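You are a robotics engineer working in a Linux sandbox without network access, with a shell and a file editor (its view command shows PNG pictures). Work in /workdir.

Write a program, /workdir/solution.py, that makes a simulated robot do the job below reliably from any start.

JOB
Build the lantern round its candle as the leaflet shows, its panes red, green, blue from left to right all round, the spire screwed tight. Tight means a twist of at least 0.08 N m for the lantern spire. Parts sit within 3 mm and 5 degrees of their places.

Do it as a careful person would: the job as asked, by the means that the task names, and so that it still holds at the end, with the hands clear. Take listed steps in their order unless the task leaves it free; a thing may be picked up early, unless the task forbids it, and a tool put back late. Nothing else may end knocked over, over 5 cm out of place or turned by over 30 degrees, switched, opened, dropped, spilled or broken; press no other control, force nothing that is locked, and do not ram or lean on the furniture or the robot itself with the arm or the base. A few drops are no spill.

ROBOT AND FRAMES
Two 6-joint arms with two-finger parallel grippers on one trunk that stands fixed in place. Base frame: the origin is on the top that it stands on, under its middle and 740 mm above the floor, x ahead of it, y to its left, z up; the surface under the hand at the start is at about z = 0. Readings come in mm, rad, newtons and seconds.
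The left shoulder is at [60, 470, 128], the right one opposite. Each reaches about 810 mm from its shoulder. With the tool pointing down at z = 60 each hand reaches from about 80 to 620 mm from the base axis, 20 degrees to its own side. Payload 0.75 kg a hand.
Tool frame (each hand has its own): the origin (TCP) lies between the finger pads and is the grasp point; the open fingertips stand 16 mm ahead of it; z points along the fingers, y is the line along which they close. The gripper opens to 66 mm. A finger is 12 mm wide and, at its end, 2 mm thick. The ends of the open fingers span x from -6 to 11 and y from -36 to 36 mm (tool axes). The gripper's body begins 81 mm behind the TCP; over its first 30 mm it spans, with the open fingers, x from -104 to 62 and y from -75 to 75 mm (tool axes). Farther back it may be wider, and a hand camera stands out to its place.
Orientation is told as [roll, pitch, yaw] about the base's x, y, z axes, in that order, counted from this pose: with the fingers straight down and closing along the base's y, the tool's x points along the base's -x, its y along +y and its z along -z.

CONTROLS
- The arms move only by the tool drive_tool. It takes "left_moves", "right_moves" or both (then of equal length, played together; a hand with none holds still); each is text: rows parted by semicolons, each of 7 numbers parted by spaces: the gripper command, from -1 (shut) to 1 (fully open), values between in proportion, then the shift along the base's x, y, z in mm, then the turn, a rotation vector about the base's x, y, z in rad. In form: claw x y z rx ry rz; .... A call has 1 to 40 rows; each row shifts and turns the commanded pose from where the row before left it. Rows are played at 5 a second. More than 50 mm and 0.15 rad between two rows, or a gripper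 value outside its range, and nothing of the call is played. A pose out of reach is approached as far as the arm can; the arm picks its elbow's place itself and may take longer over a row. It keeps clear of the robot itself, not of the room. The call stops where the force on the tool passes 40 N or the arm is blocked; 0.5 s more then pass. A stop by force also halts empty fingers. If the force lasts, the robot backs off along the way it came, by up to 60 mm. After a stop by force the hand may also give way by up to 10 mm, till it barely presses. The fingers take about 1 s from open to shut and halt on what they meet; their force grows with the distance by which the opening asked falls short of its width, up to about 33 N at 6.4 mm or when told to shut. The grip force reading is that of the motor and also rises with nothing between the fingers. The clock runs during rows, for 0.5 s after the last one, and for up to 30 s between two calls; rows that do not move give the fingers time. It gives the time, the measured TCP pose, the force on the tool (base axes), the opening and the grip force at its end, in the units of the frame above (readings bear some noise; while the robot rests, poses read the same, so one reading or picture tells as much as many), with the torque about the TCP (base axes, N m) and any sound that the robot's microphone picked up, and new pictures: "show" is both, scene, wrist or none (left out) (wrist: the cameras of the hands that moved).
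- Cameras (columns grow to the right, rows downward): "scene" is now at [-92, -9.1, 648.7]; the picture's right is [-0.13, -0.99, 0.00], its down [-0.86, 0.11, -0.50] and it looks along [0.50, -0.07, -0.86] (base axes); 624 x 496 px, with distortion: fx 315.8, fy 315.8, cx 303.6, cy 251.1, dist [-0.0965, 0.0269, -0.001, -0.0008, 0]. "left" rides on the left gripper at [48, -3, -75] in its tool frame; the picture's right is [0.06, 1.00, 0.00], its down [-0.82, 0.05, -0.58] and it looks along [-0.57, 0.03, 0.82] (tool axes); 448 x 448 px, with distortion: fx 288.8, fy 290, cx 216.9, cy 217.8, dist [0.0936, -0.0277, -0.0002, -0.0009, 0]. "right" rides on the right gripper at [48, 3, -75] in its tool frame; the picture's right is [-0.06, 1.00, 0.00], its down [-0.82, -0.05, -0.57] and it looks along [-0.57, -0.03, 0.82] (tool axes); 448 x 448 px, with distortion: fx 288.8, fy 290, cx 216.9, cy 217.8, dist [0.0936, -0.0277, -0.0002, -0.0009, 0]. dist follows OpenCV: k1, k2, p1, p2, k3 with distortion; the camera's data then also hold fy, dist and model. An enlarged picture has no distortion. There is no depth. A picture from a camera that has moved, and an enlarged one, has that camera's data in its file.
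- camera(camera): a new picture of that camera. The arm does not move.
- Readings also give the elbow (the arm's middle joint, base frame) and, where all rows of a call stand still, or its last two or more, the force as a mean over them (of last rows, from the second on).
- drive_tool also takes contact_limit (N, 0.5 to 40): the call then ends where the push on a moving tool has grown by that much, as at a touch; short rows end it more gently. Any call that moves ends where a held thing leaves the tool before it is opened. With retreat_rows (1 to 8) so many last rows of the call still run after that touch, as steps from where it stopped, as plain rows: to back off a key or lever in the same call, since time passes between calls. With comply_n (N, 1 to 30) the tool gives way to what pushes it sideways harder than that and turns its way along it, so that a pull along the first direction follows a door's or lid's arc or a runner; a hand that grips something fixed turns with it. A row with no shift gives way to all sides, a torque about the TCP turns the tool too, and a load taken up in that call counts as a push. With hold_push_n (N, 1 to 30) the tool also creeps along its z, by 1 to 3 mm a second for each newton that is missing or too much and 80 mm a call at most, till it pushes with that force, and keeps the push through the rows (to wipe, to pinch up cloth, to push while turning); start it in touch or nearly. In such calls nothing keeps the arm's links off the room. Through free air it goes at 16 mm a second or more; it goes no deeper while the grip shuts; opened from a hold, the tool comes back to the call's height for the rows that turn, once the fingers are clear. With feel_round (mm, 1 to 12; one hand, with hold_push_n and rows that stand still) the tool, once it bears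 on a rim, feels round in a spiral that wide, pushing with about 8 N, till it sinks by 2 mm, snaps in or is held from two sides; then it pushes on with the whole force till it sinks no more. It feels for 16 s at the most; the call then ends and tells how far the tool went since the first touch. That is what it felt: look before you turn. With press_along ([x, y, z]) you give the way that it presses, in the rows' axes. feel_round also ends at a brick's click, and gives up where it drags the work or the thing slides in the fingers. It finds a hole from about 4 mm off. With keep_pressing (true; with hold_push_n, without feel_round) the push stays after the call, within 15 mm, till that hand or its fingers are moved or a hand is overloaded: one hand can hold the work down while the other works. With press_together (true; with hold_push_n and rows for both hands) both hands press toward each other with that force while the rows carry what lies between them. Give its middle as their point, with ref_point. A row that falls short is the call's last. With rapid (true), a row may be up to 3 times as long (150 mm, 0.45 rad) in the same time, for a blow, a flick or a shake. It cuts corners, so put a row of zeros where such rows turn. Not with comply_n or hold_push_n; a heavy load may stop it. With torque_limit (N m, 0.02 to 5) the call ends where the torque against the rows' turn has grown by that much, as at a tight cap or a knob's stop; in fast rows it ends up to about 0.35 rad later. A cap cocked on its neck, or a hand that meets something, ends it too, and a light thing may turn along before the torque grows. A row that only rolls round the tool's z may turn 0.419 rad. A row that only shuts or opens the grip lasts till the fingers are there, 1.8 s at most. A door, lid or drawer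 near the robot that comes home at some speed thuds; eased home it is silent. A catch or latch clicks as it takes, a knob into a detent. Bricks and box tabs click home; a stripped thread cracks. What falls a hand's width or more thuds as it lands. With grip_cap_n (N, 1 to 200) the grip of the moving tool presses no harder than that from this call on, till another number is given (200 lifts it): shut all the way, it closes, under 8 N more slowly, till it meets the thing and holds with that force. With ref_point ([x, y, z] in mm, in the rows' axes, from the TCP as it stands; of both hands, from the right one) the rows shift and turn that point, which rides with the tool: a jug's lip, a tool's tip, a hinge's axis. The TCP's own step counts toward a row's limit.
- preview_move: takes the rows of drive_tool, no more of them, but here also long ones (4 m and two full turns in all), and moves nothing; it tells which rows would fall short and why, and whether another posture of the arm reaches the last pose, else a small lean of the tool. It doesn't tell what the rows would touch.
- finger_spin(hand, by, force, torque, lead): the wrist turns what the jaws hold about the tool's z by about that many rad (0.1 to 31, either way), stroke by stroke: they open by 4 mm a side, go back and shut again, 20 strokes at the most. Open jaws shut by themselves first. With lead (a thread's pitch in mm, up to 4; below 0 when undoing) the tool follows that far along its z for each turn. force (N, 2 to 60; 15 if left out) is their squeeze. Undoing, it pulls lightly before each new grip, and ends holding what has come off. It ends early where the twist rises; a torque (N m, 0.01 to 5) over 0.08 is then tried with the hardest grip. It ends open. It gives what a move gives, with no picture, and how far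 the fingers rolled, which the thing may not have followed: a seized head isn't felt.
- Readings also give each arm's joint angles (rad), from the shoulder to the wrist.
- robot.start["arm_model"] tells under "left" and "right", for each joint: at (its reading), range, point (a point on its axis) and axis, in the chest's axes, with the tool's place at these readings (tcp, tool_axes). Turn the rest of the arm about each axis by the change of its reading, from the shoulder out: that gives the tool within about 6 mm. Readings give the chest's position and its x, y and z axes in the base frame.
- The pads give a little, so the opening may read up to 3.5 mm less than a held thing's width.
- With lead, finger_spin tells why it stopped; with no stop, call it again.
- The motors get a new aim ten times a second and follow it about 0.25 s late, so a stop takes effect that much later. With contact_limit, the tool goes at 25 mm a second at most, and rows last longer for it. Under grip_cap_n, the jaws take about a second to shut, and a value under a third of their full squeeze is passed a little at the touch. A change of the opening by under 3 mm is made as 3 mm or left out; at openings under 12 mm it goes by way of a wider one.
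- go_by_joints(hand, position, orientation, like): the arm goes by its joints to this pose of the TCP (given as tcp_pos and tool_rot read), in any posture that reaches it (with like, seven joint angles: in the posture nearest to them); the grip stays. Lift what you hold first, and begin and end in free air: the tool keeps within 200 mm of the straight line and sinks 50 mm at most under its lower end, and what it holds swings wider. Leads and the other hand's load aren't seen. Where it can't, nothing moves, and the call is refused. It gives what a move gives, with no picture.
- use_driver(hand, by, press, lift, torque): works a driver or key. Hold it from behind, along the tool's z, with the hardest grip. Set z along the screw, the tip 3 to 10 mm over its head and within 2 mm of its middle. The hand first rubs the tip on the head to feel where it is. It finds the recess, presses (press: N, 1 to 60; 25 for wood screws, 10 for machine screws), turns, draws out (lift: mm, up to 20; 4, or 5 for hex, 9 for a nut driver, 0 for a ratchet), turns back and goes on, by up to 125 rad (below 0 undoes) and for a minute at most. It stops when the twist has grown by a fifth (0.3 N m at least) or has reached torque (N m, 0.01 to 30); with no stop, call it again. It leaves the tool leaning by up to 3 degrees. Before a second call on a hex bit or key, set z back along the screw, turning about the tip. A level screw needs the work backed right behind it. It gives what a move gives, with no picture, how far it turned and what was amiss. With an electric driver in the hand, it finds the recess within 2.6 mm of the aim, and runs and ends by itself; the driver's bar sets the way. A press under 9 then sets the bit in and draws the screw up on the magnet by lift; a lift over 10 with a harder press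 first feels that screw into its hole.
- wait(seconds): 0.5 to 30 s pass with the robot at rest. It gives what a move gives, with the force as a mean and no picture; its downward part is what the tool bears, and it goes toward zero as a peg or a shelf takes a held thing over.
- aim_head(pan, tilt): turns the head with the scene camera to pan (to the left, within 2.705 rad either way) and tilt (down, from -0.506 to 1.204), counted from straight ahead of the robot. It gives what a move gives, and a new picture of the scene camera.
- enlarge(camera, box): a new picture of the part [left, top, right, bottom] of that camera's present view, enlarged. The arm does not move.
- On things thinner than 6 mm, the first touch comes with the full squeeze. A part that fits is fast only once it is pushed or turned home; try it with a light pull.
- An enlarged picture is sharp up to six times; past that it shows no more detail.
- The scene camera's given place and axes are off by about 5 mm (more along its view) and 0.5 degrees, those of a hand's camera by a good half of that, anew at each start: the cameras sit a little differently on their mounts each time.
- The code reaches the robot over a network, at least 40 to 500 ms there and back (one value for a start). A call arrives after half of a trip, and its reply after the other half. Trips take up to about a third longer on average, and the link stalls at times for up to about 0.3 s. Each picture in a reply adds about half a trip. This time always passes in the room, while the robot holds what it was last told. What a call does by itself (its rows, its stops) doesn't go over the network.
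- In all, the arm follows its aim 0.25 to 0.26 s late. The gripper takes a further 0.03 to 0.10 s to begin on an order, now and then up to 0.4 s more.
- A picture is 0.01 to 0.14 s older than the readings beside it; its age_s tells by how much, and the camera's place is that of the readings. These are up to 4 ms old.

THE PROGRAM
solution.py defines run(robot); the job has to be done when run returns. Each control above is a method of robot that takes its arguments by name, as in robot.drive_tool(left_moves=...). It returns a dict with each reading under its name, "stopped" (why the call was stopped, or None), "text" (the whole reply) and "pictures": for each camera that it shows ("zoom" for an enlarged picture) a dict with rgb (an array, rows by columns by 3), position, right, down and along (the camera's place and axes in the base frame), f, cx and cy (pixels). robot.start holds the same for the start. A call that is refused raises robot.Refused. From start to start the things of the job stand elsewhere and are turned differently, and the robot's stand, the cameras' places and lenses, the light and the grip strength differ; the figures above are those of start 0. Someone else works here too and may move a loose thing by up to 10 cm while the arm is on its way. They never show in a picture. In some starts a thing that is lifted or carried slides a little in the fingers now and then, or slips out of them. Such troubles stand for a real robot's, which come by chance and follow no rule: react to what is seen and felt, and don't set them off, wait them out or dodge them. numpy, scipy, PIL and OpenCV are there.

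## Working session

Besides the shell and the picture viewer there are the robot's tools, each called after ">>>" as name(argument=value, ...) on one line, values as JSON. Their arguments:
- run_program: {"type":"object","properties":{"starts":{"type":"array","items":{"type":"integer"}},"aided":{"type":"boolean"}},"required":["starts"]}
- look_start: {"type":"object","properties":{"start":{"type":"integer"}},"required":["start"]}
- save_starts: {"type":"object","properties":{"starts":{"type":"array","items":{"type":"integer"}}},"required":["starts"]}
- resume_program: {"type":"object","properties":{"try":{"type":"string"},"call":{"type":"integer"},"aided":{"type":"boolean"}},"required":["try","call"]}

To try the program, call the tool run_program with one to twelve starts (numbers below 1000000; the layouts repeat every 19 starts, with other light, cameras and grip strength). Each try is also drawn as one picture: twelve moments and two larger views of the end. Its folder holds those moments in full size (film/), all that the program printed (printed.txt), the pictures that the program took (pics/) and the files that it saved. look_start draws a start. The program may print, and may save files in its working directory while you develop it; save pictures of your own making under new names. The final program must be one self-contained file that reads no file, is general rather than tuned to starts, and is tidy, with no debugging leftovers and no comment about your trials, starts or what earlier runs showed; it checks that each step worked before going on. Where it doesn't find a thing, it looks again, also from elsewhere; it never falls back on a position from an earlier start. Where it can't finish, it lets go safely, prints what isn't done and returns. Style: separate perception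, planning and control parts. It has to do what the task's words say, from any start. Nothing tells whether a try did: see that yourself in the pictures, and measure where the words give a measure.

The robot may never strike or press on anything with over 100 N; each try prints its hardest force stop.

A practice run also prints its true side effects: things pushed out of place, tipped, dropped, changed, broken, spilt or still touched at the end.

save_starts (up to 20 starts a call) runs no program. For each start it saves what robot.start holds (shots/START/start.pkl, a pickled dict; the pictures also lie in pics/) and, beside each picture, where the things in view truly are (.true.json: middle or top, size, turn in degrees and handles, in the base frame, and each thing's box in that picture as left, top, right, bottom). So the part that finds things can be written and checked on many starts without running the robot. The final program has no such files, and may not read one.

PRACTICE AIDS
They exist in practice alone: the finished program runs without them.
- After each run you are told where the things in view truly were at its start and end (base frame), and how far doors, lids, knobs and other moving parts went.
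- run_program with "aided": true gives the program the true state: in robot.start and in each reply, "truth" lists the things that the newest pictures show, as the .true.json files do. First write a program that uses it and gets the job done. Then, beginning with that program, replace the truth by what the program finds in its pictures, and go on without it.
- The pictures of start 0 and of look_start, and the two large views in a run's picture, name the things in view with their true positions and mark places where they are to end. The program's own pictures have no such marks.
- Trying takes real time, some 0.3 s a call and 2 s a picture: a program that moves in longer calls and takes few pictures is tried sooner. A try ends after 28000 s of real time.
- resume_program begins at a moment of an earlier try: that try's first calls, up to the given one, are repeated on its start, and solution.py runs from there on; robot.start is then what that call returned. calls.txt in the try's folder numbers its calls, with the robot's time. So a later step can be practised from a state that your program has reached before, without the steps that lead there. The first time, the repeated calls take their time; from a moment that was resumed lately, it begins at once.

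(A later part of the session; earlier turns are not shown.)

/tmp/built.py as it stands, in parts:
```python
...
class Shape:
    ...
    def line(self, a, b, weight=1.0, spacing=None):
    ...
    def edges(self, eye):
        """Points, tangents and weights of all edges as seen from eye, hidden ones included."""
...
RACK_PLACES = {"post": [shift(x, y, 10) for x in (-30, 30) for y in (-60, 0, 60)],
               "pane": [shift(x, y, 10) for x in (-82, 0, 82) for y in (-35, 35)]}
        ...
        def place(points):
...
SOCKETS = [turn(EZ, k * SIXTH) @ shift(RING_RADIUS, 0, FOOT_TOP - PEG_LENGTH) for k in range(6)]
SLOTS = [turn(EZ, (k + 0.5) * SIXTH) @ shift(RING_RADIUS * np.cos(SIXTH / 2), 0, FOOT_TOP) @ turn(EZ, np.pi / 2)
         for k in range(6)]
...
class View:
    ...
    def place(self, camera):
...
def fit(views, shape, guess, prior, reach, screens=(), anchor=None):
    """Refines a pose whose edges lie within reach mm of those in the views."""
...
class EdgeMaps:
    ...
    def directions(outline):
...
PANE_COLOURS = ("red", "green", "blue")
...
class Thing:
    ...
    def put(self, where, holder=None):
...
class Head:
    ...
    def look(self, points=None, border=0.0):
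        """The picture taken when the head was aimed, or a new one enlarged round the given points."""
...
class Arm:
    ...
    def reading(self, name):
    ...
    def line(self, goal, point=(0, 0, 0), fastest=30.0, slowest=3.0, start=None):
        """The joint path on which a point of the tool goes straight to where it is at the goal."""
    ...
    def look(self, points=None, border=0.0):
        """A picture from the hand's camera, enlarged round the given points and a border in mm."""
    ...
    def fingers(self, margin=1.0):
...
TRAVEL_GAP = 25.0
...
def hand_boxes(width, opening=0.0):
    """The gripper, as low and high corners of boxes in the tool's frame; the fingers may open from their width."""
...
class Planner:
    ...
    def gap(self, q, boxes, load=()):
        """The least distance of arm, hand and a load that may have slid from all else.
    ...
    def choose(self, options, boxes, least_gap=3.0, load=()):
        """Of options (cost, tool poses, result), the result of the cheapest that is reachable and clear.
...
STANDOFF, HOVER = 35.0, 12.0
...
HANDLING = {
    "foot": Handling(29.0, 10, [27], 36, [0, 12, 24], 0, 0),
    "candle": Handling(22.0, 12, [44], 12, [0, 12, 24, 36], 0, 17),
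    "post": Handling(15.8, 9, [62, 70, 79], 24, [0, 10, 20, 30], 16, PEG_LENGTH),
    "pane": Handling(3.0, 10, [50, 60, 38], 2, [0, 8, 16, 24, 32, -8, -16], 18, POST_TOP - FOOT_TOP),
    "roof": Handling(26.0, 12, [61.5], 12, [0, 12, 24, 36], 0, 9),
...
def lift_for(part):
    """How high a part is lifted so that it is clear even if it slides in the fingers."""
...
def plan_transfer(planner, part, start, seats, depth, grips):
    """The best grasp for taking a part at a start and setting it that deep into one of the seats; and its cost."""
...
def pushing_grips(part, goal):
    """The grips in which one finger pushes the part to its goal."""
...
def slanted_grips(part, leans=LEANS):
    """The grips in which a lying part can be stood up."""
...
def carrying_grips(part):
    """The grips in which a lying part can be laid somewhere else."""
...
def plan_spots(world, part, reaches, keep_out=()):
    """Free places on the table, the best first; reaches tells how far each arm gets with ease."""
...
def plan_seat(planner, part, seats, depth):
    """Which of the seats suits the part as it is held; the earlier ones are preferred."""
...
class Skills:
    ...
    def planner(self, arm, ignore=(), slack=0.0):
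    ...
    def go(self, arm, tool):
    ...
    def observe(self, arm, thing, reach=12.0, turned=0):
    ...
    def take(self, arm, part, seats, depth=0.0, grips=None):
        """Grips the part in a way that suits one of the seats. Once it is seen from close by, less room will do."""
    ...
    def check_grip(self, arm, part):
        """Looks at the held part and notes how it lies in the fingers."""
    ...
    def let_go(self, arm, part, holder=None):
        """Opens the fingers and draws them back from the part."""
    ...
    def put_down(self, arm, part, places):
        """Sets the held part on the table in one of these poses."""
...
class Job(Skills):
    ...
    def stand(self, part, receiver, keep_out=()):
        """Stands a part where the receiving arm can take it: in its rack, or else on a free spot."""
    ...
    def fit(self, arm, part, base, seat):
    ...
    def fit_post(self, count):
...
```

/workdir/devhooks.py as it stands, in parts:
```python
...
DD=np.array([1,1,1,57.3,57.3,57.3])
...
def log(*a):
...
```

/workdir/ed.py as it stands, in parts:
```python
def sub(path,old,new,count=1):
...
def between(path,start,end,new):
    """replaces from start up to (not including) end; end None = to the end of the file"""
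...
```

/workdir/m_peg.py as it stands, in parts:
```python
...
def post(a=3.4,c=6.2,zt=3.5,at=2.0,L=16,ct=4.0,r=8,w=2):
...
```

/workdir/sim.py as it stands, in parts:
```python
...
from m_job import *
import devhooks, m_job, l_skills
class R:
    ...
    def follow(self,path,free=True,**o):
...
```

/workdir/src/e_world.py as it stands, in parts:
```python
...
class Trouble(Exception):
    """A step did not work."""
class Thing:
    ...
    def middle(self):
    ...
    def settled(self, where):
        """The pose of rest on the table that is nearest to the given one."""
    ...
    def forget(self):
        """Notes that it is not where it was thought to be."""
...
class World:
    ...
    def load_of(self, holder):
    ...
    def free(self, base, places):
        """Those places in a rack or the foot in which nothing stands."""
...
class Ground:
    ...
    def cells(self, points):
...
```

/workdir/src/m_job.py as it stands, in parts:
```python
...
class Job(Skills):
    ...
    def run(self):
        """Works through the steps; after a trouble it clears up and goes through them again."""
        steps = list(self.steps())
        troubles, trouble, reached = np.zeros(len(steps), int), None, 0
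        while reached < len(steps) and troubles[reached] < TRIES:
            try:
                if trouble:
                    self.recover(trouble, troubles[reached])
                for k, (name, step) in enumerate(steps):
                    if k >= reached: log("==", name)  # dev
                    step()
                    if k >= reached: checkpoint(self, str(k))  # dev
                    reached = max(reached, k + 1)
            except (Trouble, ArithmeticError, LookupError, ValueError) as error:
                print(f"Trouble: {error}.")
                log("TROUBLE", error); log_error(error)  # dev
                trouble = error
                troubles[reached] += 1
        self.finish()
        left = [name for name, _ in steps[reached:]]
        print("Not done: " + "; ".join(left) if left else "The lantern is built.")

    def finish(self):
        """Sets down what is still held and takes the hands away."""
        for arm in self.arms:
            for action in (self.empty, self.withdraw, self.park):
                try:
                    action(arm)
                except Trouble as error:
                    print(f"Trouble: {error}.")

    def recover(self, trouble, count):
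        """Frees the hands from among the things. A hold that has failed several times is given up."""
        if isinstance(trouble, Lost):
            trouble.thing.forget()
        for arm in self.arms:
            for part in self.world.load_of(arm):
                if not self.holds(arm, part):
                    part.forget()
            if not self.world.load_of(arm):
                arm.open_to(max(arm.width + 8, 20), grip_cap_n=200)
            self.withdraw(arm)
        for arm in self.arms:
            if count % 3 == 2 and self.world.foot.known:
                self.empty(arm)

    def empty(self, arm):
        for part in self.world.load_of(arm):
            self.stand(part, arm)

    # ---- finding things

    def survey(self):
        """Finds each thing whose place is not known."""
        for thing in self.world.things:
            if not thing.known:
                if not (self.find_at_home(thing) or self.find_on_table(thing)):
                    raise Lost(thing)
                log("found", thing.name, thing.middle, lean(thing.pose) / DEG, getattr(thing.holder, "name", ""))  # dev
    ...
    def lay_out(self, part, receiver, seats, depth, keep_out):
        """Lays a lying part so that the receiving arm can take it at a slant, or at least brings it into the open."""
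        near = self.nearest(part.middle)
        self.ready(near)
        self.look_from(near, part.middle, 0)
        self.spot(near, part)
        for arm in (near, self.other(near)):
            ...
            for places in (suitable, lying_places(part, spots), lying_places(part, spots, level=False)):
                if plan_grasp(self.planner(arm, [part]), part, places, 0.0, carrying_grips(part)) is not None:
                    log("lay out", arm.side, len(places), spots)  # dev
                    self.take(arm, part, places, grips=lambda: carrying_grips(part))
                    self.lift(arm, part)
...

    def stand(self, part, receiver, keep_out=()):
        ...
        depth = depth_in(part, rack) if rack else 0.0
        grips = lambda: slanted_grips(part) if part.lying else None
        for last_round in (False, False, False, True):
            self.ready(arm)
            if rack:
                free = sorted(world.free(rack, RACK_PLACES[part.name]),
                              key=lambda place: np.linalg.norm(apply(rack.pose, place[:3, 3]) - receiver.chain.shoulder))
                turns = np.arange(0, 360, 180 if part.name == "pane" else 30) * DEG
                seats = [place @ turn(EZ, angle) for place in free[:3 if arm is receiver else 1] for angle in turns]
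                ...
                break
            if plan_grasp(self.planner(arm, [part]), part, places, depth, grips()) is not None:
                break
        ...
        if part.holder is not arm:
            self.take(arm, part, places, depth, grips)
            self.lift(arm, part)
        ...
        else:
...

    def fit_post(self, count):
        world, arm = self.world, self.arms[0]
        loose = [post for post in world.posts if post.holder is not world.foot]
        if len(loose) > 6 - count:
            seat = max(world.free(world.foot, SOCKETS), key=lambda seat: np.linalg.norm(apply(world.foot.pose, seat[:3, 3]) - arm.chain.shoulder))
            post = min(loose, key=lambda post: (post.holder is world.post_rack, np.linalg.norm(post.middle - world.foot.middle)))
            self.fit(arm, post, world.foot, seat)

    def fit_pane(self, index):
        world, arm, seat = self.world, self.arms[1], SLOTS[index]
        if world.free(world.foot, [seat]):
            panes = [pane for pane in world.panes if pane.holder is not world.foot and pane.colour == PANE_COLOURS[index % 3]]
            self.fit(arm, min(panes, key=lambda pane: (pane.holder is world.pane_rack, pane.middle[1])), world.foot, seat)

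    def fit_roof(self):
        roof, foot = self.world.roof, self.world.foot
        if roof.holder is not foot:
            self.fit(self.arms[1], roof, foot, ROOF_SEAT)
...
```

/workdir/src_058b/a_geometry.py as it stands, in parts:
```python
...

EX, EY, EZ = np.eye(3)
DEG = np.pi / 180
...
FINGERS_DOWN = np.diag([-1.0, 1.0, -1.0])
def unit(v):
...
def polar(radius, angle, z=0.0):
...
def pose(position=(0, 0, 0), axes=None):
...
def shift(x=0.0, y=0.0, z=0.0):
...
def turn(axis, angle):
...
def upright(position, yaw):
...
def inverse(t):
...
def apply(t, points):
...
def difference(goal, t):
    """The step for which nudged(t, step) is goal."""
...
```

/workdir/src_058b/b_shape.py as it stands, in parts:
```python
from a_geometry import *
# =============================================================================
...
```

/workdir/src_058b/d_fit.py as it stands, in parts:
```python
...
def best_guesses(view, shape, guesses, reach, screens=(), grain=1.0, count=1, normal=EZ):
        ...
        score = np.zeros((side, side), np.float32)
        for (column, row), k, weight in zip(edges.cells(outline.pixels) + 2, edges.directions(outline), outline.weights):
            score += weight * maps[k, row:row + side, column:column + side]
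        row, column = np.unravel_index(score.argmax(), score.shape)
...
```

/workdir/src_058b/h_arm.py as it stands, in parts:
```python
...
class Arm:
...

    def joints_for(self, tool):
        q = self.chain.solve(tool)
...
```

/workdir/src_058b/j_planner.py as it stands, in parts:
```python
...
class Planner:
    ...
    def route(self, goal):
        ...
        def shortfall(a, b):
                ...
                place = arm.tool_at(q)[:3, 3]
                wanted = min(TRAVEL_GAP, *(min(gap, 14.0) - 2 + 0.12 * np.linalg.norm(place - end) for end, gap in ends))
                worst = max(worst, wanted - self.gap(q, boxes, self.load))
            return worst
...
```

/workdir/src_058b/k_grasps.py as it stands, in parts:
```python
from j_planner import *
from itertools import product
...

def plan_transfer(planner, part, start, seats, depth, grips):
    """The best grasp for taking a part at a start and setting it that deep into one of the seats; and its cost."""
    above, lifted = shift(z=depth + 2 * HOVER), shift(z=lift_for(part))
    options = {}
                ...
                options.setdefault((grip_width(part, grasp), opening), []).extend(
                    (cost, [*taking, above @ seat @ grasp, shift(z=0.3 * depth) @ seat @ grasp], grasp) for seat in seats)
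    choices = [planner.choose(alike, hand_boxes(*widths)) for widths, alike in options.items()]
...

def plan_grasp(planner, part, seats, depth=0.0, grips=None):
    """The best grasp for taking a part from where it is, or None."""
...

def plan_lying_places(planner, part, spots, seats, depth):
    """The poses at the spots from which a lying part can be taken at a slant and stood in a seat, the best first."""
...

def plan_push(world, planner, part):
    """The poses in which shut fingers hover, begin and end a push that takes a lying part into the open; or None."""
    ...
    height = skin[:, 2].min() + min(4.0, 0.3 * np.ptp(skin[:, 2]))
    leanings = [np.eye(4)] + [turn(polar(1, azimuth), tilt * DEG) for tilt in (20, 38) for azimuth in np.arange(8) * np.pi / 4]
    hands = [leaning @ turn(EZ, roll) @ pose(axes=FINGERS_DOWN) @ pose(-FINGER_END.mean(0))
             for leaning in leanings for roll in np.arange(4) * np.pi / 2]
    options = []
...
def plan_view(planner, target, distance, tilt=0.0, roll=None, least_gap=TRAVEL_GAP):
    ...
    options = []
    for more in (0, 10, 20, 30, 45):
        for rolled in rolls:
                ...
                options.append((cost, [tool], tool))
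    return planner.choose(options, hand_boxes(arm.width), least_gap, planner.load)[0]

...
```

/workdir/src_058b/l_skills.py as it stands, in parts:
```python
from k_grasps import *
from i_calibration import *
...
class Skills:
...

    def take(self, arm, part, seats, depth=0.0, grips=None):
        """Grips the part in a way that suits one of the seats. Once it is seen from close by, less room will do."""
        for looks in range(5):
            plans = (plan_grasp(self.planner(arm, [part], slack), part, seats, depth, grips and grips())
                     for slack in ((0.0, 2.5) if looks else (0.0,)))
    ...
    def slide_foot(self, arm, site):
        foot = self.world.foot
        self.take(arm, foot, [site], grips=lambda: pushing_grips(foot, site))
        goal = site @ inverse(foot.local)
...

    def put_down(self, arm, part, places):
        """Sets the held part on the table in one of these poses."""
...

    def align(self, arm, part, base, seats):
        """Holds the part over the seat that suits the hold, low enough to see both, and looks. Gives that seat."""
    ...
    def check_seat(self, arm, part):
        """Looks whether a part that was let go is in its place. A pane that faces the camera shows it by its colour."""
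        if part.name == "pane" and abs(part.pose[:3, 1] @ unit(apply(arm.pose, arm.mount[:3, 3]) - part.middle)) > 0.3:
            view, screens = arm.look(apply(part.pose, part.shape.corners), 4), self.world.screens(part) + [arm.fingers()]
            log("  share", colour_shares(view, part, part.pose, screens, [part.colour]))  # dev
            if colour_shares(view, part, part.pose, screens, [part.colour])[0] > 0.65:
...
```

```bash
cd /workdir; cat > e6.py <<'E'
from ed import *
sub('d_fit','''        for (column, row), k, weight in zip(edges.cells(outline.pixels) + 2, edges.directions(outline), outline.weights):
''','''        cells = edges.cells(outline.pixels) + 2
        for (column, row), k, weight in zip(cells, edges.directions(outline), outline.weights):
''')
sub('j_planner','''                wanted = min(TRAVEL_GAP, *(min(gap, 14.0) - 2 + 0.12 * np.linalg.norm(place - end) for end, gap in ends))
                worst = max(worst, wanted - self.gap(q, boxes, self.load))''','''                wanted = min(min(gap, 14.0) - 2 + 0.12 * np.linalg.norm(place - end) for end, gap in ends)
                worst = max(worst, min(wanted, TRAVEL_GAP) - self.gap(q, boxes, self.load))''')
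sub('k_grasps','''    above, lifted = shift(z=depth + 2 * HOVER), shift(z=lift_for(part))''','''    above, inside, lifted = shift(z=depth + 2 * HOVER), shift(z=0.3 * depth), shift(z=lift_for(part))''')
sub('k_grasps','shift(z=0.3 * depth) @ seat @ grasp], grasp)','inside @ seat @ grasp], grasp)')
sub('k_grasps','''    leanings = [np.eye(4)] + [turn(polar(1, azimuth), tilt * DEG) for tilt in (20, 38) for azimuth in np.arange(8) * np.pi / 4]
''','''    leanings = [np.eye(4)] + [turn(polar(1, azimuth), tilt * DEG)
                              for tilt in (20, 38) for azimuth in np.arange(8) * np.pi / 4]
''')
between('k_grasps','''    for more in (0, 10, 20, 30, 45):''','''    return planner.choose(options, hand_boxes(arm.width), least_gap''','''    for more, rolled, scale in product((0, 10, 20, 30, 45), rolls, (1.0, 0.85, 1.2)):
        axes = (turn(EZ, azimuth) @ turn(EY, -(tilt + more) * DEG) @ turn(EZ, rolled * DEG))[:3, :3] @ FINGERS_DOWN
        sight = arm.mount[:3, 3] + scale * distance * np.array([-0.26, 0, 0.966])
        tool = pose(target - axes @ sight, axes)
        cost = (more / 15) ** 2 + 5 * abs(scale - 1) + (0 if roll is None else ((rolled - roll) / 15) ** 2)
        options.append((cost, [tool], tool))
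''')
between('k_grasps','def plan_grasp','def plan_lying_places','''def usual_grips(part):
    """The grips in which a part can be set down upright."""
    return slanted_grips(part) if part.lying else HANDLING[part.name].grips


def plan_grasp(planner, part, seats, depth=0.0, grips=usual_grips):
    """The best of grips(part) for taking a part from where it is, or None."""
    return plan_transfer(planner, part, part.pose, seats, depth, grips(part))[0]


''')
sub('k_grasps','''def plan_push(''','''def resting_places(part, spots):
    """Poses at the spots in which the part leans as it does now and touches the table."""
    over_origin = shift(*-part.middle[:2]) @ part.pose
    return [part.settled(upright((*spot, 0), yaw) @ over_origin) for spot in spots for yaw in np.arange(12) * np.pi / 6]


def plan_push(''')
sub('l_skills','def take(self, arm, part, seats, depth=0.0, grips=None):','def take(self, arm, part, seats, depth=0.0, grips=usual_grips):')
sub('l_skills','seats, depth, grips and grips())','seats, depth, grips)')
sub('l_skills','grips=lambda: pushing_grips(foot, site))','grips=lambda part: pushing_grips(part, site))')
between('l_skills','    def put_down','    def align','''    def put_down(self, arm, part, places, unseen=False):
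        """Sets the held part on the table in one of these poses. If unseen, it has to be searched for afterwards."""
        k = plan_seat(self.planner(arm), part, places, 0.0)
        if k is None:
            raise Trouble(f"the {part.name} cannot be put down as it is held")
        self.go(arm, shift(z=HOVER + part.slide) @ places[k] @ inverse(part.local))
        if not unseen:
            self.check_grip(arm, part)
        sunk = apply(places[k], part.shape.corners)[:, 2].min() + 1.0
        arm.follow(arm.line(shift(z=-sunk) @ places[k] @ inverse(part.local), part.local[:3, 3], 6, 2), free=False)
        log("  down", difference(part.pose, places[k]) * DD, arm.reading("force"))  # dev
        self.let_go(arm, part)
        if unseen:
            return part.forget()
        part.put(part.settled(part.pose))
        self.observe(arm, part, 12, 10)

''')
between('l_skills','''        if part.name == "pane" and abs(part.pose''','''            log("  share"''','''        facing = abs(part.pose[:3, 1] @ unit(apply(arm.pose, arm.mount[:3, 3]) - part.middle))
        if part.name == "pane" and facing > 0.3:
            view = arm.look(apply(part.pose, part.shape.corners), 4)
            screens = self.world.screens(part) + [arm.fingers()]
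''')
sub('h_arm','''    def joints_for(self, tool):''','''    def distance(self, where):
        """How far the origin of a pose is from the shoulder."""
        return np.linalg.norm(where[:3, 3] - self.chain.shoulder)

    def joints_for(self, tool):''')
sub('m_job','''                free = sorted(world.free(rack, RACK_PLACES[part.name]),
                              key=lambda place: np.linalg.norm(apply(rack.pose, place[:3, 3]) - receiver.chain.shoulder))
''','''                free = world.free(rack, RACK_PLACES[part.name])
                free.sort(key=lambda place: receiver.distance(rack.pose @ place))
''')
sub('m_job','''        grips = lambda: slanted_grips(part) if part.lying else None
''','')
sub('m_job','part, places, depth, grips()) is not None','part, places, depth) is not None')
sub('m_job','self.take(arm, part, places, depth, grips)','self.take(arm, part, places, depth)')
sub('m_job','places, 0.0, carrying_grips(part)) is not None','places, 0.0, carrying_grips) is not None')
sub('m_job','grips=lambda: carrying_grips(part))','grips=carrying_grips)')
between('m_job','    def fit_post','    def fit_roof','''    def fit_post(self, count):
        """Fills the farthest free socket, first with a post that has strayed from the rack."""
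        world, foot, arm = self.world, self.world.foot, self.arms[0]
        loose = [post for post in world.posts if post.holder is not foot]
        if len(loose) > 6 - count:
            seat = max(world.free(foot, SOCKETS), key=lambda seat: arm.distance(foot.pose @ seat))
            loose.sort(key=lambda post: (post.holder is world.post_rack, np.linalg.norm(post.middle - foot.middle)))
            self.fit(arm, loose[0], foot, seat)

    def fit_pane(self, index):
        world, foot, colour = self.world, self.world.foot, PANE_COLOURS[index % 3]
        if world.free(foot, [SLOTS[index]]):
            loose = [pane for pane in world.panes if pane.holder is not foot and pane.colour == colour]
            loose.sort(key=lambda pane: (pane.holder is world.pane_rack, pane.middle[1]))
            self.fit(self.arms[1], loose[0], foot, SLOTS[index])

''')
sub('m_job','except (Trouble, ArithmeticError, LookupError, ValueError) as error:','except Exception as error:')
sub('m_job','''            for action in (self.empty, self.withdraw, self.park):
                try:
                    action(arm)
                except Trouble as error:''','''            for action in (self.empty, self.withdraw, self.release, self.park):
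                try:
                    action(arm)
                except Exception as error:''')
sub('m_job','''            if count % 3 == 2 and self.world.foot.known:
                self.empty(arm)

    def empty(self, arm):
        for part in self.world.load_of(arm):
            self.stand(part, arm)
''','''            if count % 3 == 2 and self.world.foot.known:
                self.empty(arm)
            elif count == 6:
                self.release(arm)

    def empty(self, arm):
        """Stands what the hand holds where it can be taken again."""
        for part in self.world.load_of(arm):
            self.stand(part, arm)

    def release(self, arm):
        """Lowers what the hand holds onto a free spot, however it lies in the fingers, and lets it go."""
        for part in self.world.load_of(arm):
            self.put_down(arm, part, resting_places(part, plan_spots(self.world, part, [(arm, 480)])), unseen=True)
''')
sub('a_geometry','EX, EY, EZ = np.eye(3)','EY, EZ = np.eye(3)[1:]')
E
python e6.py; python lint.py; cat src/a_geometry.py | sed -n 1,60p; grep -n "grips\|EX" sim.py t30.py t40.py drops.py dev.py | head
```

```text
2526 lines
unused: []
unknown attributes: set()
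long lines: []
import re
from functools import cached_property

import cv2
import numpy as np
from scipy.spatial import ConvexHull
from scipy.spatial.transform import Rotation

# =============================================================================
# Geometry: poses are 4 x 4 matrices, lengths are mm, angles are rad
# =============================================================================

EY, EZ = np.eye(3)[1:]
DEG = np.pi / 180
SIXTH = np.pi / 3
FINGERS_DOWN = np.diag([-1.0, 1.0, -1.0])


def unit(v):
    v = np.asarray(v, float)
    return v / (np.linalg.norm(v, axis=-1, keepdims=True) + 1e-12)


def wrap(angle, period=2 * np.pi):
    return (angle + period / 2) % period - period / 2


def polar(radius, angle, z=0.0):
    return np.stack(np.broadcast_arrays(radius * np.cos(angle), radius * np.sin(angle), z), -1)


def rotation(vector):
    return cv2.Rodrigues(np.asarray(vector, float))[0]


def rotation_vector(matrix):
    return Rotation.from_matrix(matrix[:3, :3]).as_rotvec()


def pose(position=(0, 0, 0), axes=None):
    out = np.eye(4)
    out[:3, 3] = position
    if axes is not None:
        out[:3, :3] = axes
    return out


def shift(x=0.0, y=0.0, z=0.0):
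    return pose((x, y, z))


def turn(axis, angle):
    return pose(axes=rotation(np.asarray(axis, float) * angle))


def upright(position, yaw):
    return pose(position, rotation(EZ * yaw))


def inverse(t):
```

```bash
cd /workdir; cat t30.py | head -20; timeout 550 python t30.py 1 12 2>&1 | tail -12
```

```text
from sim import *
dry()
for n in map(int,sys.argv[1:]):
    t=time.time(); job=with_leaflet(n); dry_run(job); print(n,'%.0fs'%(time.time()-t),np.round(job.world.foot.middle[:2]),' '.join(EVENTS),flush=True)
Traceback (most recent call last):
  File "/workdir/t30.py", line 4, in <module>
    t=time.time(); job=with_leaflet(n); dry_run(job); print(n,'%.0fs'%(time.time()-t),np.round(job.world.foot.middle[:2]),' '.join(EVENTS),flush=True)
                       ~~~~~~~~~~~~^^^
  File "/workdir/sim.py", line 59, in with_leaflet
    v=View(job.link.readings['pictures']['scene']); p=search(lambda *a:v,World(),World().leaflet)[1]
                                                      ~~~~~~^^^^^^^^^^^^^^^^^^^^^^^^^^^^^^^^^^^^^
TypeError: search() missing 2 required positional arguments: 'thing' and 'fingers'
```

```bash
cd /workdir; sed -i 's/p=search(lambda \*a:v,World(),World().leaflet)\[1\]/W_=World(); p=search(v,lambda *a:v,W_,W_.leaflet,[])[1]/' sim.py; timeout 550 python t30.py 1 12 2>&1 | tail -12 | cut -c1-400
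```

```text
1 25s [185. -25.] l:spir15 l:spir35 r:foot0 l:cand0 l:post20 l:post10 l:post10 l:post0 l:post0 l:post0 r:pane0 r:pane8 r:pane0 r:pane8 r:pane0 r:pane0 r:roof0 r:spir0
12 27s [165.  50.] l:foot0 l:cand0 l:post10 l:post0 l:post10 l:post0 l:post0 l:post0 r:pane24 r:pane8 r:pane8 r:pane8 r:pane8 r:pane24 r:roof12 l:spir0 l:spir35 l:spir0
```

>>> run_program(starts=[401,402,403,404,405,406,407,408,409,410])

```text
start 401: the program ran to its end; ended at 1266 s after 630 calls; force stops 0; side effects: none; picture: runs/061_start401/film.png
truly, at the start (base frame, mm): lantern foot middle [211.0, 90.0, 17.0], turned 52.0 degrees; candle stub middle [458.0, 276.0, 30.0], turned 98.0 degrees; lantern post middle [340.0, 412.0, 66.0], turned -16.0 degrees; lantern post middle [324.0, 354.0, 66.0], turned -16.0 degrees; lantern post middle [308.0, 296.0, 66.0], turned -16.0 degrees; lantern post middle [397.0, 396.0, 66.0], turned -16.0 degrees; lantern post middle [381.0, 338.0, 66.0], turned -16.0 degrees; lantern post middle [365.0, 280.0, 66.0], turned -16.0 degrees; red pane middle [182.0, -171.0, 57.0], turned -112.0 degrees; green pane middle [216.0, -274.0, 57.0], turned -112.0 degrees; blue pane middle [213.0, -96.0, 57.0], turned -112.0 degrees; red pane middle [278.0, -122.0, 57.0], turned -112.0 degrees; green pane middle [151.0, -247.0, 57.0], turned -112.0 degrees; blue pane middle [247.0, -198.0, 57.0], turned -112.0 degrees; lantern roof middle [505.0, -114.0, 40.0], turned 20.0 degrees; lantern spire middle [195.0, 354.0, 14.0], turned -179.0 degrees
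truly, at the end (base frame, mm): lantern foot middle [166.0, 55.0, 17.0], turned 43.0 degrees; candle stub middle [166.0, 55.0, 46.0], turned 110.0 degrees; lantern post middle [183.0, 112.0, 73.0], turned -166.0 degrees; lantern post middle [224.0, 69.0, 73.0], turned 13.0 degrees; lantern post middle [207.0, 11.0, 73.0], turned -47.0 degrees; lantern post middle [125.0, 99.0, 73.0], turned -107.0 degrees; lantern post middle [108.0, 41.0, 73.0], turned -46.0 degrees; lantern post middle [149.0, -2.0, 73.0], turned -107.0 degrees; red pane middle [128.0, 19.0, 80.0], turned -47.0 degrees; blue pane middle [117.0, 69.0, 80.0], turned -107.0 degrees; lantern roof middle [166.0, 55.0, 160.0], turned 40.0 degrees; lantern spire middle [166.0, 55.0, 212.0], turned 138.0 degrees; post block middle [352.0, 346.0, 13.0], turned -105.0 degrees; pane block middle [212.0, -184.0, 14.0], turned -112.0 degrees; leaflet middle [599.0, 295.0, 133.0], turned -94.0 degrees
Trouble: the pane is not where it was.
Trouble: the foot is not where it was.
Trouble: the foot is not where it was.
Trouble: the foot is not where it was.
Trouble: the foot is not where it was.
Trouble: the foot is not where it was.
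Trouble: the foot is not where it was.
Trouble: the foot is not where it was.
Trouble: the foot is not where it was.
Trouble: the foot is not where it was.
Trouble: the foot is not where it was.
Not done: centre the roof

start 402: the program ran to its end; ended at 776 s after 425 calls; force stops 0; side effects: none; picture: runs/061_start402/film.png
truly, at the start (base frame, mm): lantern foot middle [221.0, 96.0, 17.0], turned -167.0 degrees; candle stub middle [208.0, 435.0, 30.0], turned -115.0 degrees; lantern post middle [306.0, 379.0, 66.0], turned 19.0 degrees; lantern post middle [325.0, 322.0, 66.0], turned 19.0 degrees; lantern post middle [344.0, 266.0, 66.0], turned 19.0 degrees; lantern post middle [362.0, 398.0, 66.0], turned 19.0 degrees; lantern post middle [382.0, 342.0, 66.0], turned 19.0 degrees; lantern post middle [401.0, 285.0, 66.0], turned 19.0 degrees; red pane middle [180.0, -262.0, 57.0], turned -92.0 degrees; green pane middle [247.0, -346.0, 57.0], turned -92.0 degrees; blue pane middle [183.0, -180.0, 57.0], turned -92.0 degrees; red pane middle [253.0, -183.0, 57.0], turned -92.0 degrees; green pane middle [177.0, -344.0, 57.0], turned -92.0 degrees; blue pane middle [250.0, -264.0, 57.0], turned -92.0 degrees; lantern roof middle [397.0, -127.0, 40.0], turned 174.0 degrees; lantern spire middle [49.0, 143.0, 14.0], turned -161.0 degrees
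truly, at the end (base frame, mm): lantern foot middle [159.0, -16.0, 17.0], turned -177.0 degrees; lantern post middle [105.0, 12.0, 73.0], turned -87.0 degrees; lantern post middle [212.0, -43.0, 73.0], turned -148.0 degrees; lantern post middle [162.0, -75.0, 73.0], turned -87.0 degrees; lantern post middle [155.0, 44.0, 73.0], turned -26.0 degrees; lantern post middle [209.0, 17.0, 73.0], turned 32.0 degrees; lantern post middle [109.0, -49.0, 73.0], turned -148.0 degrees; blue pane middle [187.0, -59.0, 80.0], turned -147.0 degrees; red pane middle [107.0, -18.0, 80.0], turned -87.0 degrees; green pane middle [135.0, -62.0, 80.0], turned -27.0 degrees; blue pane middle [131.0, 28.0, 80.0], turned -148.0 degrees; lantern roof middle [158.0, -15.0, 160.0], turned -177.0 degrees; lantern spire middle [158.0, -15.0, 212.0], turned 153.0 degrees; post block middle [353.0, 332.0, 13.0], turned -71.0 degrees; pane block middle [213.0, -263.0, 14.0], turned -92.0 degrees; leaflet middle [556.0, 241.0, 133.0], turned -88.0 degrees
The lantern is built.

start 403: the program ran to its end; ended at 812 s after 440 calls; force stops 0; side effects: none; picture: runs/061_start403/film.png
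truly, at the start (base frame, mm): lantern foot middle [254.0, 27.0, 17.0], turned 120.0 degrees; candle stub middle [360.0, -170.0, 30.0], turned 95.0 degrees; lantern post middle [353.0, 317.0, 66.0], turned 4.0 degrees; lantern post middle [357.0, 258.0, 66.0], turned 4.0 degrees; lantern post middle [361.0, 198.0, 66.0], turned 4.0 degrees; lantern post middle [412.0, 322.0, 66.0], turned 4.0 degrees; lantern post middle [417.0, 262.0, 66.0], turned 4.0 degrees; lantern post middle [421.0, 202.0, 66.0], turned 4.0 degrees; red pane middle [240.0, -334.0, 57.0], turned -98.0 degrees; green pane middle [297.0, -425.0, 57.0], turned -98.0 degrees; blue pane middle [251.0, -253.0, 57.0], turned -98.0 degrees; red pane middle [320.0, -262.0, 57.0], turned -98.0 degrees; green pane middle [228.0, -415.0, 57.0], turned -98.0 degrees; blue pane middle [309.0, -344.0, 57.0], turned -98.0 degrees; lantern roof middle [560.0, -301.0, 40.0], turned 70.0 degrees; lantern spire middle [126.0, 197.0, 14.0], turned -169.0 degrees
truly, at the end (base frame, mm): lantern foot middle [182.0, -17.0, 17.0], turned 121.0 degrees; lantern post middle [130.0, 13.0, 73.0], turned -89.0 degrees; lantern post middle [131.0, -47.0, 73.0], turned -30.0 degrees; lantern post middle [183.0, -76.0, 73.0], turned -89.0 degrees; lantern post middle [181.0, 44.0, 73.0], turned -30.0 degrees; lantern post middle [234.0, -45.0, 73.0], turned -150.0 degrees; blue pane middle [208.0, -61.0, 80.0], turned -149.0 degrees; red pane middle [131.0, -17.0, 80.0], turned 91.0 degrees; green pane middle [157.0, -61.0, 80.0], turned -29.0 degrees; lantern roof middle [182.0, -16.0, 160.0], turned 118.0 degrees; lantern spire middle [182.0, -16.0, 212.0], turned 148.0 degrees; pane block middle [276.0, -339.0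, 14.0], turned -98.0 degrees; post block middle [387.0, 260.0, 13.0], turned -86.0 degrees
The lantern is built.

start 404: the program ran to its end; ended at 917 s after 481 calls; force stops 0; side effects: none; picture: runs/061_start404/film.png
truly, at the start (base frame, mm): lantern foot middle [272.0, 50.0, 17.0], turned 9.0 degrees; candle stub middle [402.0, -4.0, 30.0], turned -45.0 degrees; lantern post middle [296.0, 358.0, 66.0], turned 6.0 degrees; lantern post middle [303.0, 299.0, 66.0], turned 6.0 degrees; lantern post middle [309.0, 239.0, 66.0], turned 6.0 degrees; lantern post middle [356.0, 365.0, 66.0], turned 6.0 degrees; lantern post middle [362.0, 305.0, 66.0], turned 6.0 degrees; lantern post middle [369.0, 246.0, 66.0], turned 6.0 degrees; red pane middle [146.0, -227.0, 57.0], turned -61.0 degrees; green pane middle [247.0, -266.0, 57.0], turned -61.0 degrees; blue pane middle [107.0, -156.0, 57.0], turned -61.0 degrees; red pane middle [168.0, -122.0, 57.0], turned -61.0 degrees; green pane middle [185.0, -299.0, 57.0], turned -61.0 degrees; blue pane middle [207.0, -194.0, 57.0], turned -61.0 degrees; lantern roof middle [479.0, -217.0, 40.0], turned 101.0 degrees; lantern spire middle [138.0, 255.0, 14.0], turned -140.0 degrees
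truly, at the end (base frame, mm): lantern foot middle [257.0, -23.0, 17.0], turned 24.0 degrees; lantern post middle [317.0, -30.0, 73.0], turned -127.0 degrees; lantern post middle [281.0, -78.0, 73.0], turned -67.0 degrees; lantern post middle [234.0, 32.0, 73.0], turned -127.0 degrees; lantern post middle [198.0, -16.0, 73.0], turned -67.0 degrees; lantern post middle [222.0, -71.0, 73.0], turned -127.0 degrees; green pane middle [251.0, -74.0, 80.0], turned -7.0 degrees; red pane middle [210.0, -43.0, 80.0], turned -67.0 degrees; blue pane middle [216.0, 8.0, 80.0], turned 53.0 degrees; lantern roof middle [258.0, -23.0, 160.0], turned 140.0 degrees; lantern spire middle [258.0, -23.0, 212.0], turned 78.0 degrees; post block middle [332.0, 302.0, 13.0], turned -84.0 degrees; pane block middle [176.0, -211.0, 14.0], turned -61.0 degrees; leaflet middle [551.0, 248.0, 133.0], turned -88.0 degrees
Trouble: the foot is not where it was.
The lantern is built.

start 405: the program ran to its end; ended at 873 s after 438 calls; force stops 0; side effects: none; picture: runs/061_start405/film.png
truly, at the start (base frame, mm): lantern foot middle [207.0, -76.0, 17.0], turned 126.0 degrees; candle stub middle [352.0, 80.0, 30.0], turned 99.0 degrees; lantern post middle [373.0, 332.0, 66.0], turned -2.0 degrees; lantern post middle [371.0, 272.0, 66.0], turned -2.0 degrees; lantern post middle [368.0, 212.0, 66.0], turned -2.0 degrees; lantern post middle [433.0, 329.0, 66.0], turned -2.0 degrees; lantern post middle [431.0, 269.0, 66.0], turned -2.0 degrees; lantern post middle [428.0, 210.0, 66.0], turned -2.0 degrees; red pane middle [204.0, -390.0, 57.0], turned -59.0 degrees; green pane middle [306.0, -424.0, 57.0], turned -59.0 degrees; blue pane middle [161.0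, -320.0, 57.0], turned -59.0 degrees; red pane middle [221.0, -284.0, 57.0], turned -59.0 degrees; green pane middle [246.0, -460.0, 57.0], turned -59.0 degrees; blue pane middle [264.0, -354.0, 57.0], turned -59.0 degrees; lantern roof middle [505.0, -290.0, 40.0], turned 87.0 degrees; lantern spire middle [273.0, 218.0, 14.0], turned -57.0 degrees
truly, at the end (base frame, mm): lantern foot middle [186.0, -27.0, 17.0], turned 122.0 degrees; candle stub middle [186.0, -27.0, 46.0], turned 69.0 degrees; lantern post middle [133.0, 1.0, 73.0], turned -89.0 degrees; lantern post middle [135.0, -58.0, 73.0], turned -29.0 degrees; lantern post middle [188.0, -87.0, 73.0], turned -88.0 degrees; lantern post middle [184.0, 33.0, 73.0], turned -29.0 degrees; lantern post middle [237.0, 5.0, 73.0], turned 152.0 degrees; lantern post middle [239.0, -55.0, 73.0], turned -148.0 degrees; green pane middle [161.0, -72.0, 80.0], turned -28.0 degrees; blue pane middle [213.0, -71.0, 80.0], turned 32.0 degrees; red pane middle [134.0, -29.0, 80.0], turned 91.0 degrees; blue pane middle [159.0, 17.0, 80.0], turned -149.0 degrees; lantern roof middle [186.0, -27.0, 160.0], turned 60.0 degrees; lantern spire middle [186.0, -27.0, 212.0], turned 158.0 degrees; pane block middle [232.0, -373.0, 14.0], turned -59.0 degrees; post block middle [401.0, 271.0, 13.0], turned -92.0 degrees
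The lantern is built.

start 406: the program ran to its end; ended at 827 s after 434 calls; force stops 0; side effects: none; picture: runs/061_start406/film.png
truly, at the start (base frame, mm): lantern foot middle [296.0, -1.0, 17.0], turned -69.0 degrees; candle stub middle [201.0, 381.0, 30.0], turned -44.0 degrees; lantern post middle [369.0, 388.0, 66.0], turned -3.0 degrees; lantern post middle [366.0, 328.0, 66.0], turned -3.0 degrees; lantern post middle [362.0, 268.0, 66.0], turned -3.0 degrees; lantern post middle [429.0, 384.0, 66.0], turned -3.0 degrees; lantern post middle [426.0, 324.0, 66.0], turned -3.0 degrees; lantern post middle [422.0, 264.0, 66.0], turned -3.0 degrees; red pane middle [196.0, -252.0, 57.0], turned -107.0 degrees; green pane middle [239.0, -351.0, 57.0], turned -107.0 degrees; blue pane middle [220.0, -174.0, 57.0], turned -107.0 degrees; red pane middle [287.0, -194.0, 57.0], turned -107.0 degrees; green pane middle [172.0, -331.0, 57.0], turned -107.0 degrees; blue pane middle [263.0, -273.0, 57.0], turned -107.0 degrees; lantern roof middle [531.0, -223.0, 40.0], turned -114.0 degrees; lantern spire middle [298.0, 151.0, 14.0], turned -109.0 degrees
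truly, at the end (base frame, mm): lantern foot middle [184.0, -21.0, 17.0], turned -79.0 degrees; lantern post middle [203.0, 36.0, 73.0], turned -49.0 degrees; lantern post middle [243.0, -9.0, 73.0], turned -110.0 degrees; lantern post middle [223.0, -66.0, 73.0], turned -170.0 degrees; lantern post middle [145.0, 25.0, 73.0], turned 11.0 degrees; lantern post middle [125.0, -32.0, 73.0], turned -169.0 degrees; lantern post middle [164.0, -77.0, 73.0], turned 10.0 degrees; red pane middle [145.0, -54.0, 80.0], turned -49.0 degrees; green pane middle [194.0, -71.0, 80.0], turned -170.0 degrees; blue pane middle [136.0, -3.0, 80.0], turned 71.0 degrees; lantern roof middle [185.0, -20.0, 160.0], turned -80.0 degrees; lantern spire middle [185.0, -20.0, 212.0], turned 159.0 degrees; post block middle [396.0, 326.0, 13.0], turned -93.0 degrees; pane block middle [229.0, -262.0, 14.0], turned -107.0 degrees; leaflet middle [586.0, 241.0, 133.0], turned -92.0 degrees
The lantern is built.

start 407: the program ran to its end; ended at 802 s after 442 calls; force stops 0; side effects: none; picture: runs/061_start407/film.png
truly, at the start (base frame, mm): lantern foot middle [229.0, -106.0, 17.0], turned 112.0 degrees; candle stub middle [209.0, 39.0, 30.0], turned 158.0 degrees; lantern post middle [283.0, 164.0, 66.0], turned 35.0 degrees; lantern post middle [317.0, 115.0, 66.0], turned 35.0 degrees; lantern post middle [352.0, 66.0, 66.0], turned 35.0 degrees; lantern post middle [332.0, 199.0, 66.0], turned 35.0 degrees; lantern post middle [366.0, 150.0, 66.0], turned 35.0 degrees; lantern post middle [401.0, 101.0, 66.0], turned 35.0 degrees; red pane middle [210.0, -432.0, 57.0], turned -72.0 degrees; green pane middle [302.0, -489.0, 57.0], turned -72.0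 degrees; blue pane middle [186.0, -354.0, 57.0], turned -72.0 degrees; red pane middle [252.0, -333.0, 57.0], turned -72.0 degrees; green pane middle [235.0, -511.0, 57.0], turned -72.0 degrees; blue pane middle [277.0, -411.0, 57.0], turned -72.0 degrees; lantern roof middle [504.0, -311.0, 40.0], turned 40.0 degrees; lantern spire middle [163.0, 88.0, 14.0], turned 93.0 degrees
truly, at the end (base frame, mm): lantern foot middle [183.0, -28.0, 17.0], turned 121.0 degrees; candle stub middle [183.0, -27.0, 46.0], turned -171.0 degrees; lantern post middle [131.0, -59.0, 73.0], turned 92.0 degrees; lantern post middle [235.0, -56.0, 73.0], turned -149.0 degrees; lantern post middle [183.0, -87.0, 73.0], turned 31.0 degrees; lantern post middle [182.0, 32.0, 73.0], turned 90.0 degrees; lantern post middle [130.0, 2.0, 73.0], turned 31.0 degrees; lantern post middle [234.0, 3.0, 73.0], turned 30.0 degrees; green pane middle [210.0, -72.0, 80.0], turned 31.0 degrees; red pane middle [158.0, -73.0, 80.0], turned -29.0 degrees; green pane middle [157.0, 17.0, 80.0], turned -149.0 degrees; blue pane middle [131.0, -28.0, 80.0], turned 92.0 degrees; lantern roof middle [183.0, -28.0, 160.0], turned 62.0 degrees; lantern spire middle [183.0, -28.0, 212.0], turned -60.0 degrees; pane block middle [246.0, -421.0, 14.0], turned -73.0 degrees
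The lantern is built.

start 408: the program ran to its end; ended at 821 s after 436 calls; force stops 0; side effects: none; picture: runs/061_start408/film.png
truly, at the start (base frame, mm): lantern foot middle [322.0, 57.0, 17.0], turned -174.0 degrees; candle stub middle [89.0, 75.0, 30.0], turned -100.0 degrees; lantern post middle [192.0, 336.0, 66.0], turned 31.0 degrees; lantern post middle [222.0, 285.0, 66.0], turned 31.0 degrees; lantern post middle [253.0, 233.0, 66.0], turned 31.0 degrees; lantern post middle [244.0, 367.0, 66.0], turned 31.0 degrees; lantern post middle [274.0, 315.0, 66.0], turned 31.0 degrees; lantern post middle [305.0, 264.0, 66.0], turned 31.0 degrees; red pane middle [188.0, -206.0, 57.0], turned -89.0 degrees; green pane middle [260.0, -287.0, 57.0], turned -89.0 degrees; blue pane middle [186.0, -124.0, 57.0], turned -89.0 degrees; red pane middle [256.0, -123.0, 57.0], turned -89.0 degrees; green pane middle [190.0, -288.0, 57.0], turned -89.0 degrees; blue pane middle [258.0, -205.0, 57.0], turned -89.0 degrees; lantern roof middle [411.0, -207.0, 40.0], turned 68.0 degrees; lantern spire middle [97.0, 268.0, 14.0], turned 161.0 degrees
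truly, at the end (base frame, mm): lantern foot middle [171.0, 30.0, 17.0], turned 169.0 degrees; lantern post middle [125.0, 69.0, 73.0], turned 19.0 degrees; lantern post middle [159.0, -29.0, 73.0], turned -101.0 degrees; lantern post middle [182.0, 89.0, 73.0], turned -41.0 degrees; lantern post middle [228.0, 49.0, 73.0], turned -101.0 degrees; lantern post middle [113.0, 10.0, 73.0], turned -41.0 degrees; green pane middle [136.0, -9.0, 80.0], turned -42.0 degrees; red pane middle [120.0, 40.0, 80.0], turned 79.0 degrees; green pane middle [204.0, 69.0, 80.0], turned -41.0 degrees; blue pane middle [154.0, 79.0, 80.0], turned 19.0 degrees; lantern roof middle [171.0, 29.0, 160.0], turned -11.0 degrees; lantern spire middle [171.0, 29.0, 212.0], turned -14.0 degrees; post block middle [248.0, 300.0, 13.0], turned -59.0 degrees; pane block middle [221.0, -206.0, 14.0], turned -89.0 degrees
The lantern is built.

start 409: the program ran to its end; ended at 765 s after 439 calls; force stops 0; side effects: none; picture: runs/061_start409/film.png
truly, at the start (base frame, mm): lantern foot middle [319.0, 73.0, 17.0], turned -167.0 degrees; candle stub middle [133.0, 41.0, 30.0], turned -108.0 degrees; lantern post middle [342.0, 390.0, 66.0], turned -3.0 degrees; lantern post middle [339.0, 330.0, 66.0], turned -3.0 degrees; lantern post middle [336.0, 270.0, 66.0], turned -3.0 degrees; lantern post middle [402.0, 387.0, 66.0], turned -3.0 degrees; lantern post middle [399.0, 327.0, 66.0], turned -3.0 degrees; lantern post middle [396.0, 267.0, 66.0], turned -3.0 degrees; red pane middle [219.0, -202.0, 57.0], turned -98.0 degrees; green pane middle [277.0, -293.0, 57.0], turned -98.0 degrees; blue pane middle [231.0, -121.0, 57.0], turned -98.0 degrees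; red pane middle [300.0, -131.0, 57.0], turned -98.0 degrees; green pane middle [208.0, -283.0, 57.0], turned -98.0 degrees; blue pane middle [289.0, -212.0, 57.0], turned -98.0 degrees; lantern roof middle [453.0, -244.0, 40.0], turned -129.0 degrees; lantern spire middle [247.0, 439.0, 14.0], turned 148.0 degrees
truly, at the end (base frame, mm): lantern foot middle [179.0, 32.0, 17.0], turned 169.0 degrees; lantern post middle [134.0, 71.0, 73.0], turned -101.0 degrees; lantern post middle [122.0, 12.0, 73.0], turned -41.0 degrees; lantern post middle [168.0, -26.0, 73.0], turned -101.0 degrees; lantern post middle [190.0, 91.0, 73.0], turned -41.0 degrees; lantern post middle [236.0, 52.0, 73.0], turned 19.0 degrees; lantern post middle [225.0, -7.0, 73.0], turned -41.0 degrees; green pane middle [213.0, 71.0, 80.0], turned -40.0 degrees; red pane middle [128.0, 41.0, 80.0], turned 79.0 degrees; green pane middle [145.0, -7.0, 80.0], turned -40.0 degrees; blue pane middle [161.0, 81.0, 80.0], turned 19.0 degrees; lantern roof middle [179.0, 31.0, 160.0], turned -10.0 degrees; lantern spire middle [179.0, 31.0, 212.0], turned 141.0 degrees; post block middle [369.0, 329.0, 13.0], turned -93.0 degrees; pane block middle [254.0, -207.0, 14.0], turned -98.0 degrees
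The lantern is built.

start 410: the program ran to its end; ended at 956 s after 488 calls; force stops 0; side effects: none; picture: runs/061_start410/film.png
truly, at the start (base frame, mm): lantern foot middle [195.0, -107.0, 17.0], turned -5.0 degrees; candle stub middle [348.0, 355.0, 30.0], turned -104.0 degrees; lantern post middle [348.0, 149.0, 66.0], turned 5.0 degrees; lantern post middle [353.0, 89.0, 66.0], turned 5.0 degrees; lantern post middle [359.0, 29.0, 66.0], turned 5.0 degrees; lantern post middle [407.0, 155.0, 66.0], turned 5.0 degrees; lantern post middle [413.0, 95.0, 66.0], turned 5.0 degrees; lantern post middle [419.0, 35.0, 66.0], turned 5.0 degrees; red pane middle [297.0, -398.0, 57.0], turned -88.0 degrees; green pane middle [370.0, -477.0, 57.0], turned -88.0 degrees; blue pane middle [294.0, -316.0, 57.0], turned -88.0 degrees; red pane middle [364.0, -313.0, 57.0], turned -88.0 degrees; green pane middle [300.0, -480.0, 57.0], turned -88.0 degrees; blue pane middle [367.0, -395.0, 57.0], turned -88.0 degrees; lantern roof middle [522.0, -295.0, 40.0], turned -152.0 degrees; lantern spire middle [193.0, 103.0, 14.0], turned -53.0 degrees
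truly, at the end (base frame, mm): lantern foot middle [182.0, -35.0, 17.0], turned -14.0 degrees; candle stub middle [182.0, -35.0, 46.0], turned -87.0 degrees; lantern post middle [225.0, -76.0, 73.0], turned -165.0 degrees; lantern post middle [168.0, -93.0, 73.0], turned 16.0 degrees; lantern post middle [140.0, 7.0, 73.0], turned -104.0 degrees; lantern post middle [125.0, -51.0, 73.0], turned -44.0 degrees; green pane middle [196.0, -84.0, 80.0], turned 16.0 degrees; red pane middle [146.0, -72.0, 80.0], turned -44.0 degrees; blue pane middle [133.0, -22.0, 80.0], turned 76.0 degrees; lantern roof middle [183.0, -34.0, 160.0], turned -137.0 degrees; lantern spire middle [183.0, -34.0, 212.0], turned 68.0 degrees; pane block middle [330.0, -396.0, 14.0], turned -88.0 degrees
Trouble: the spire is not where it was.
The lantern is built.
```

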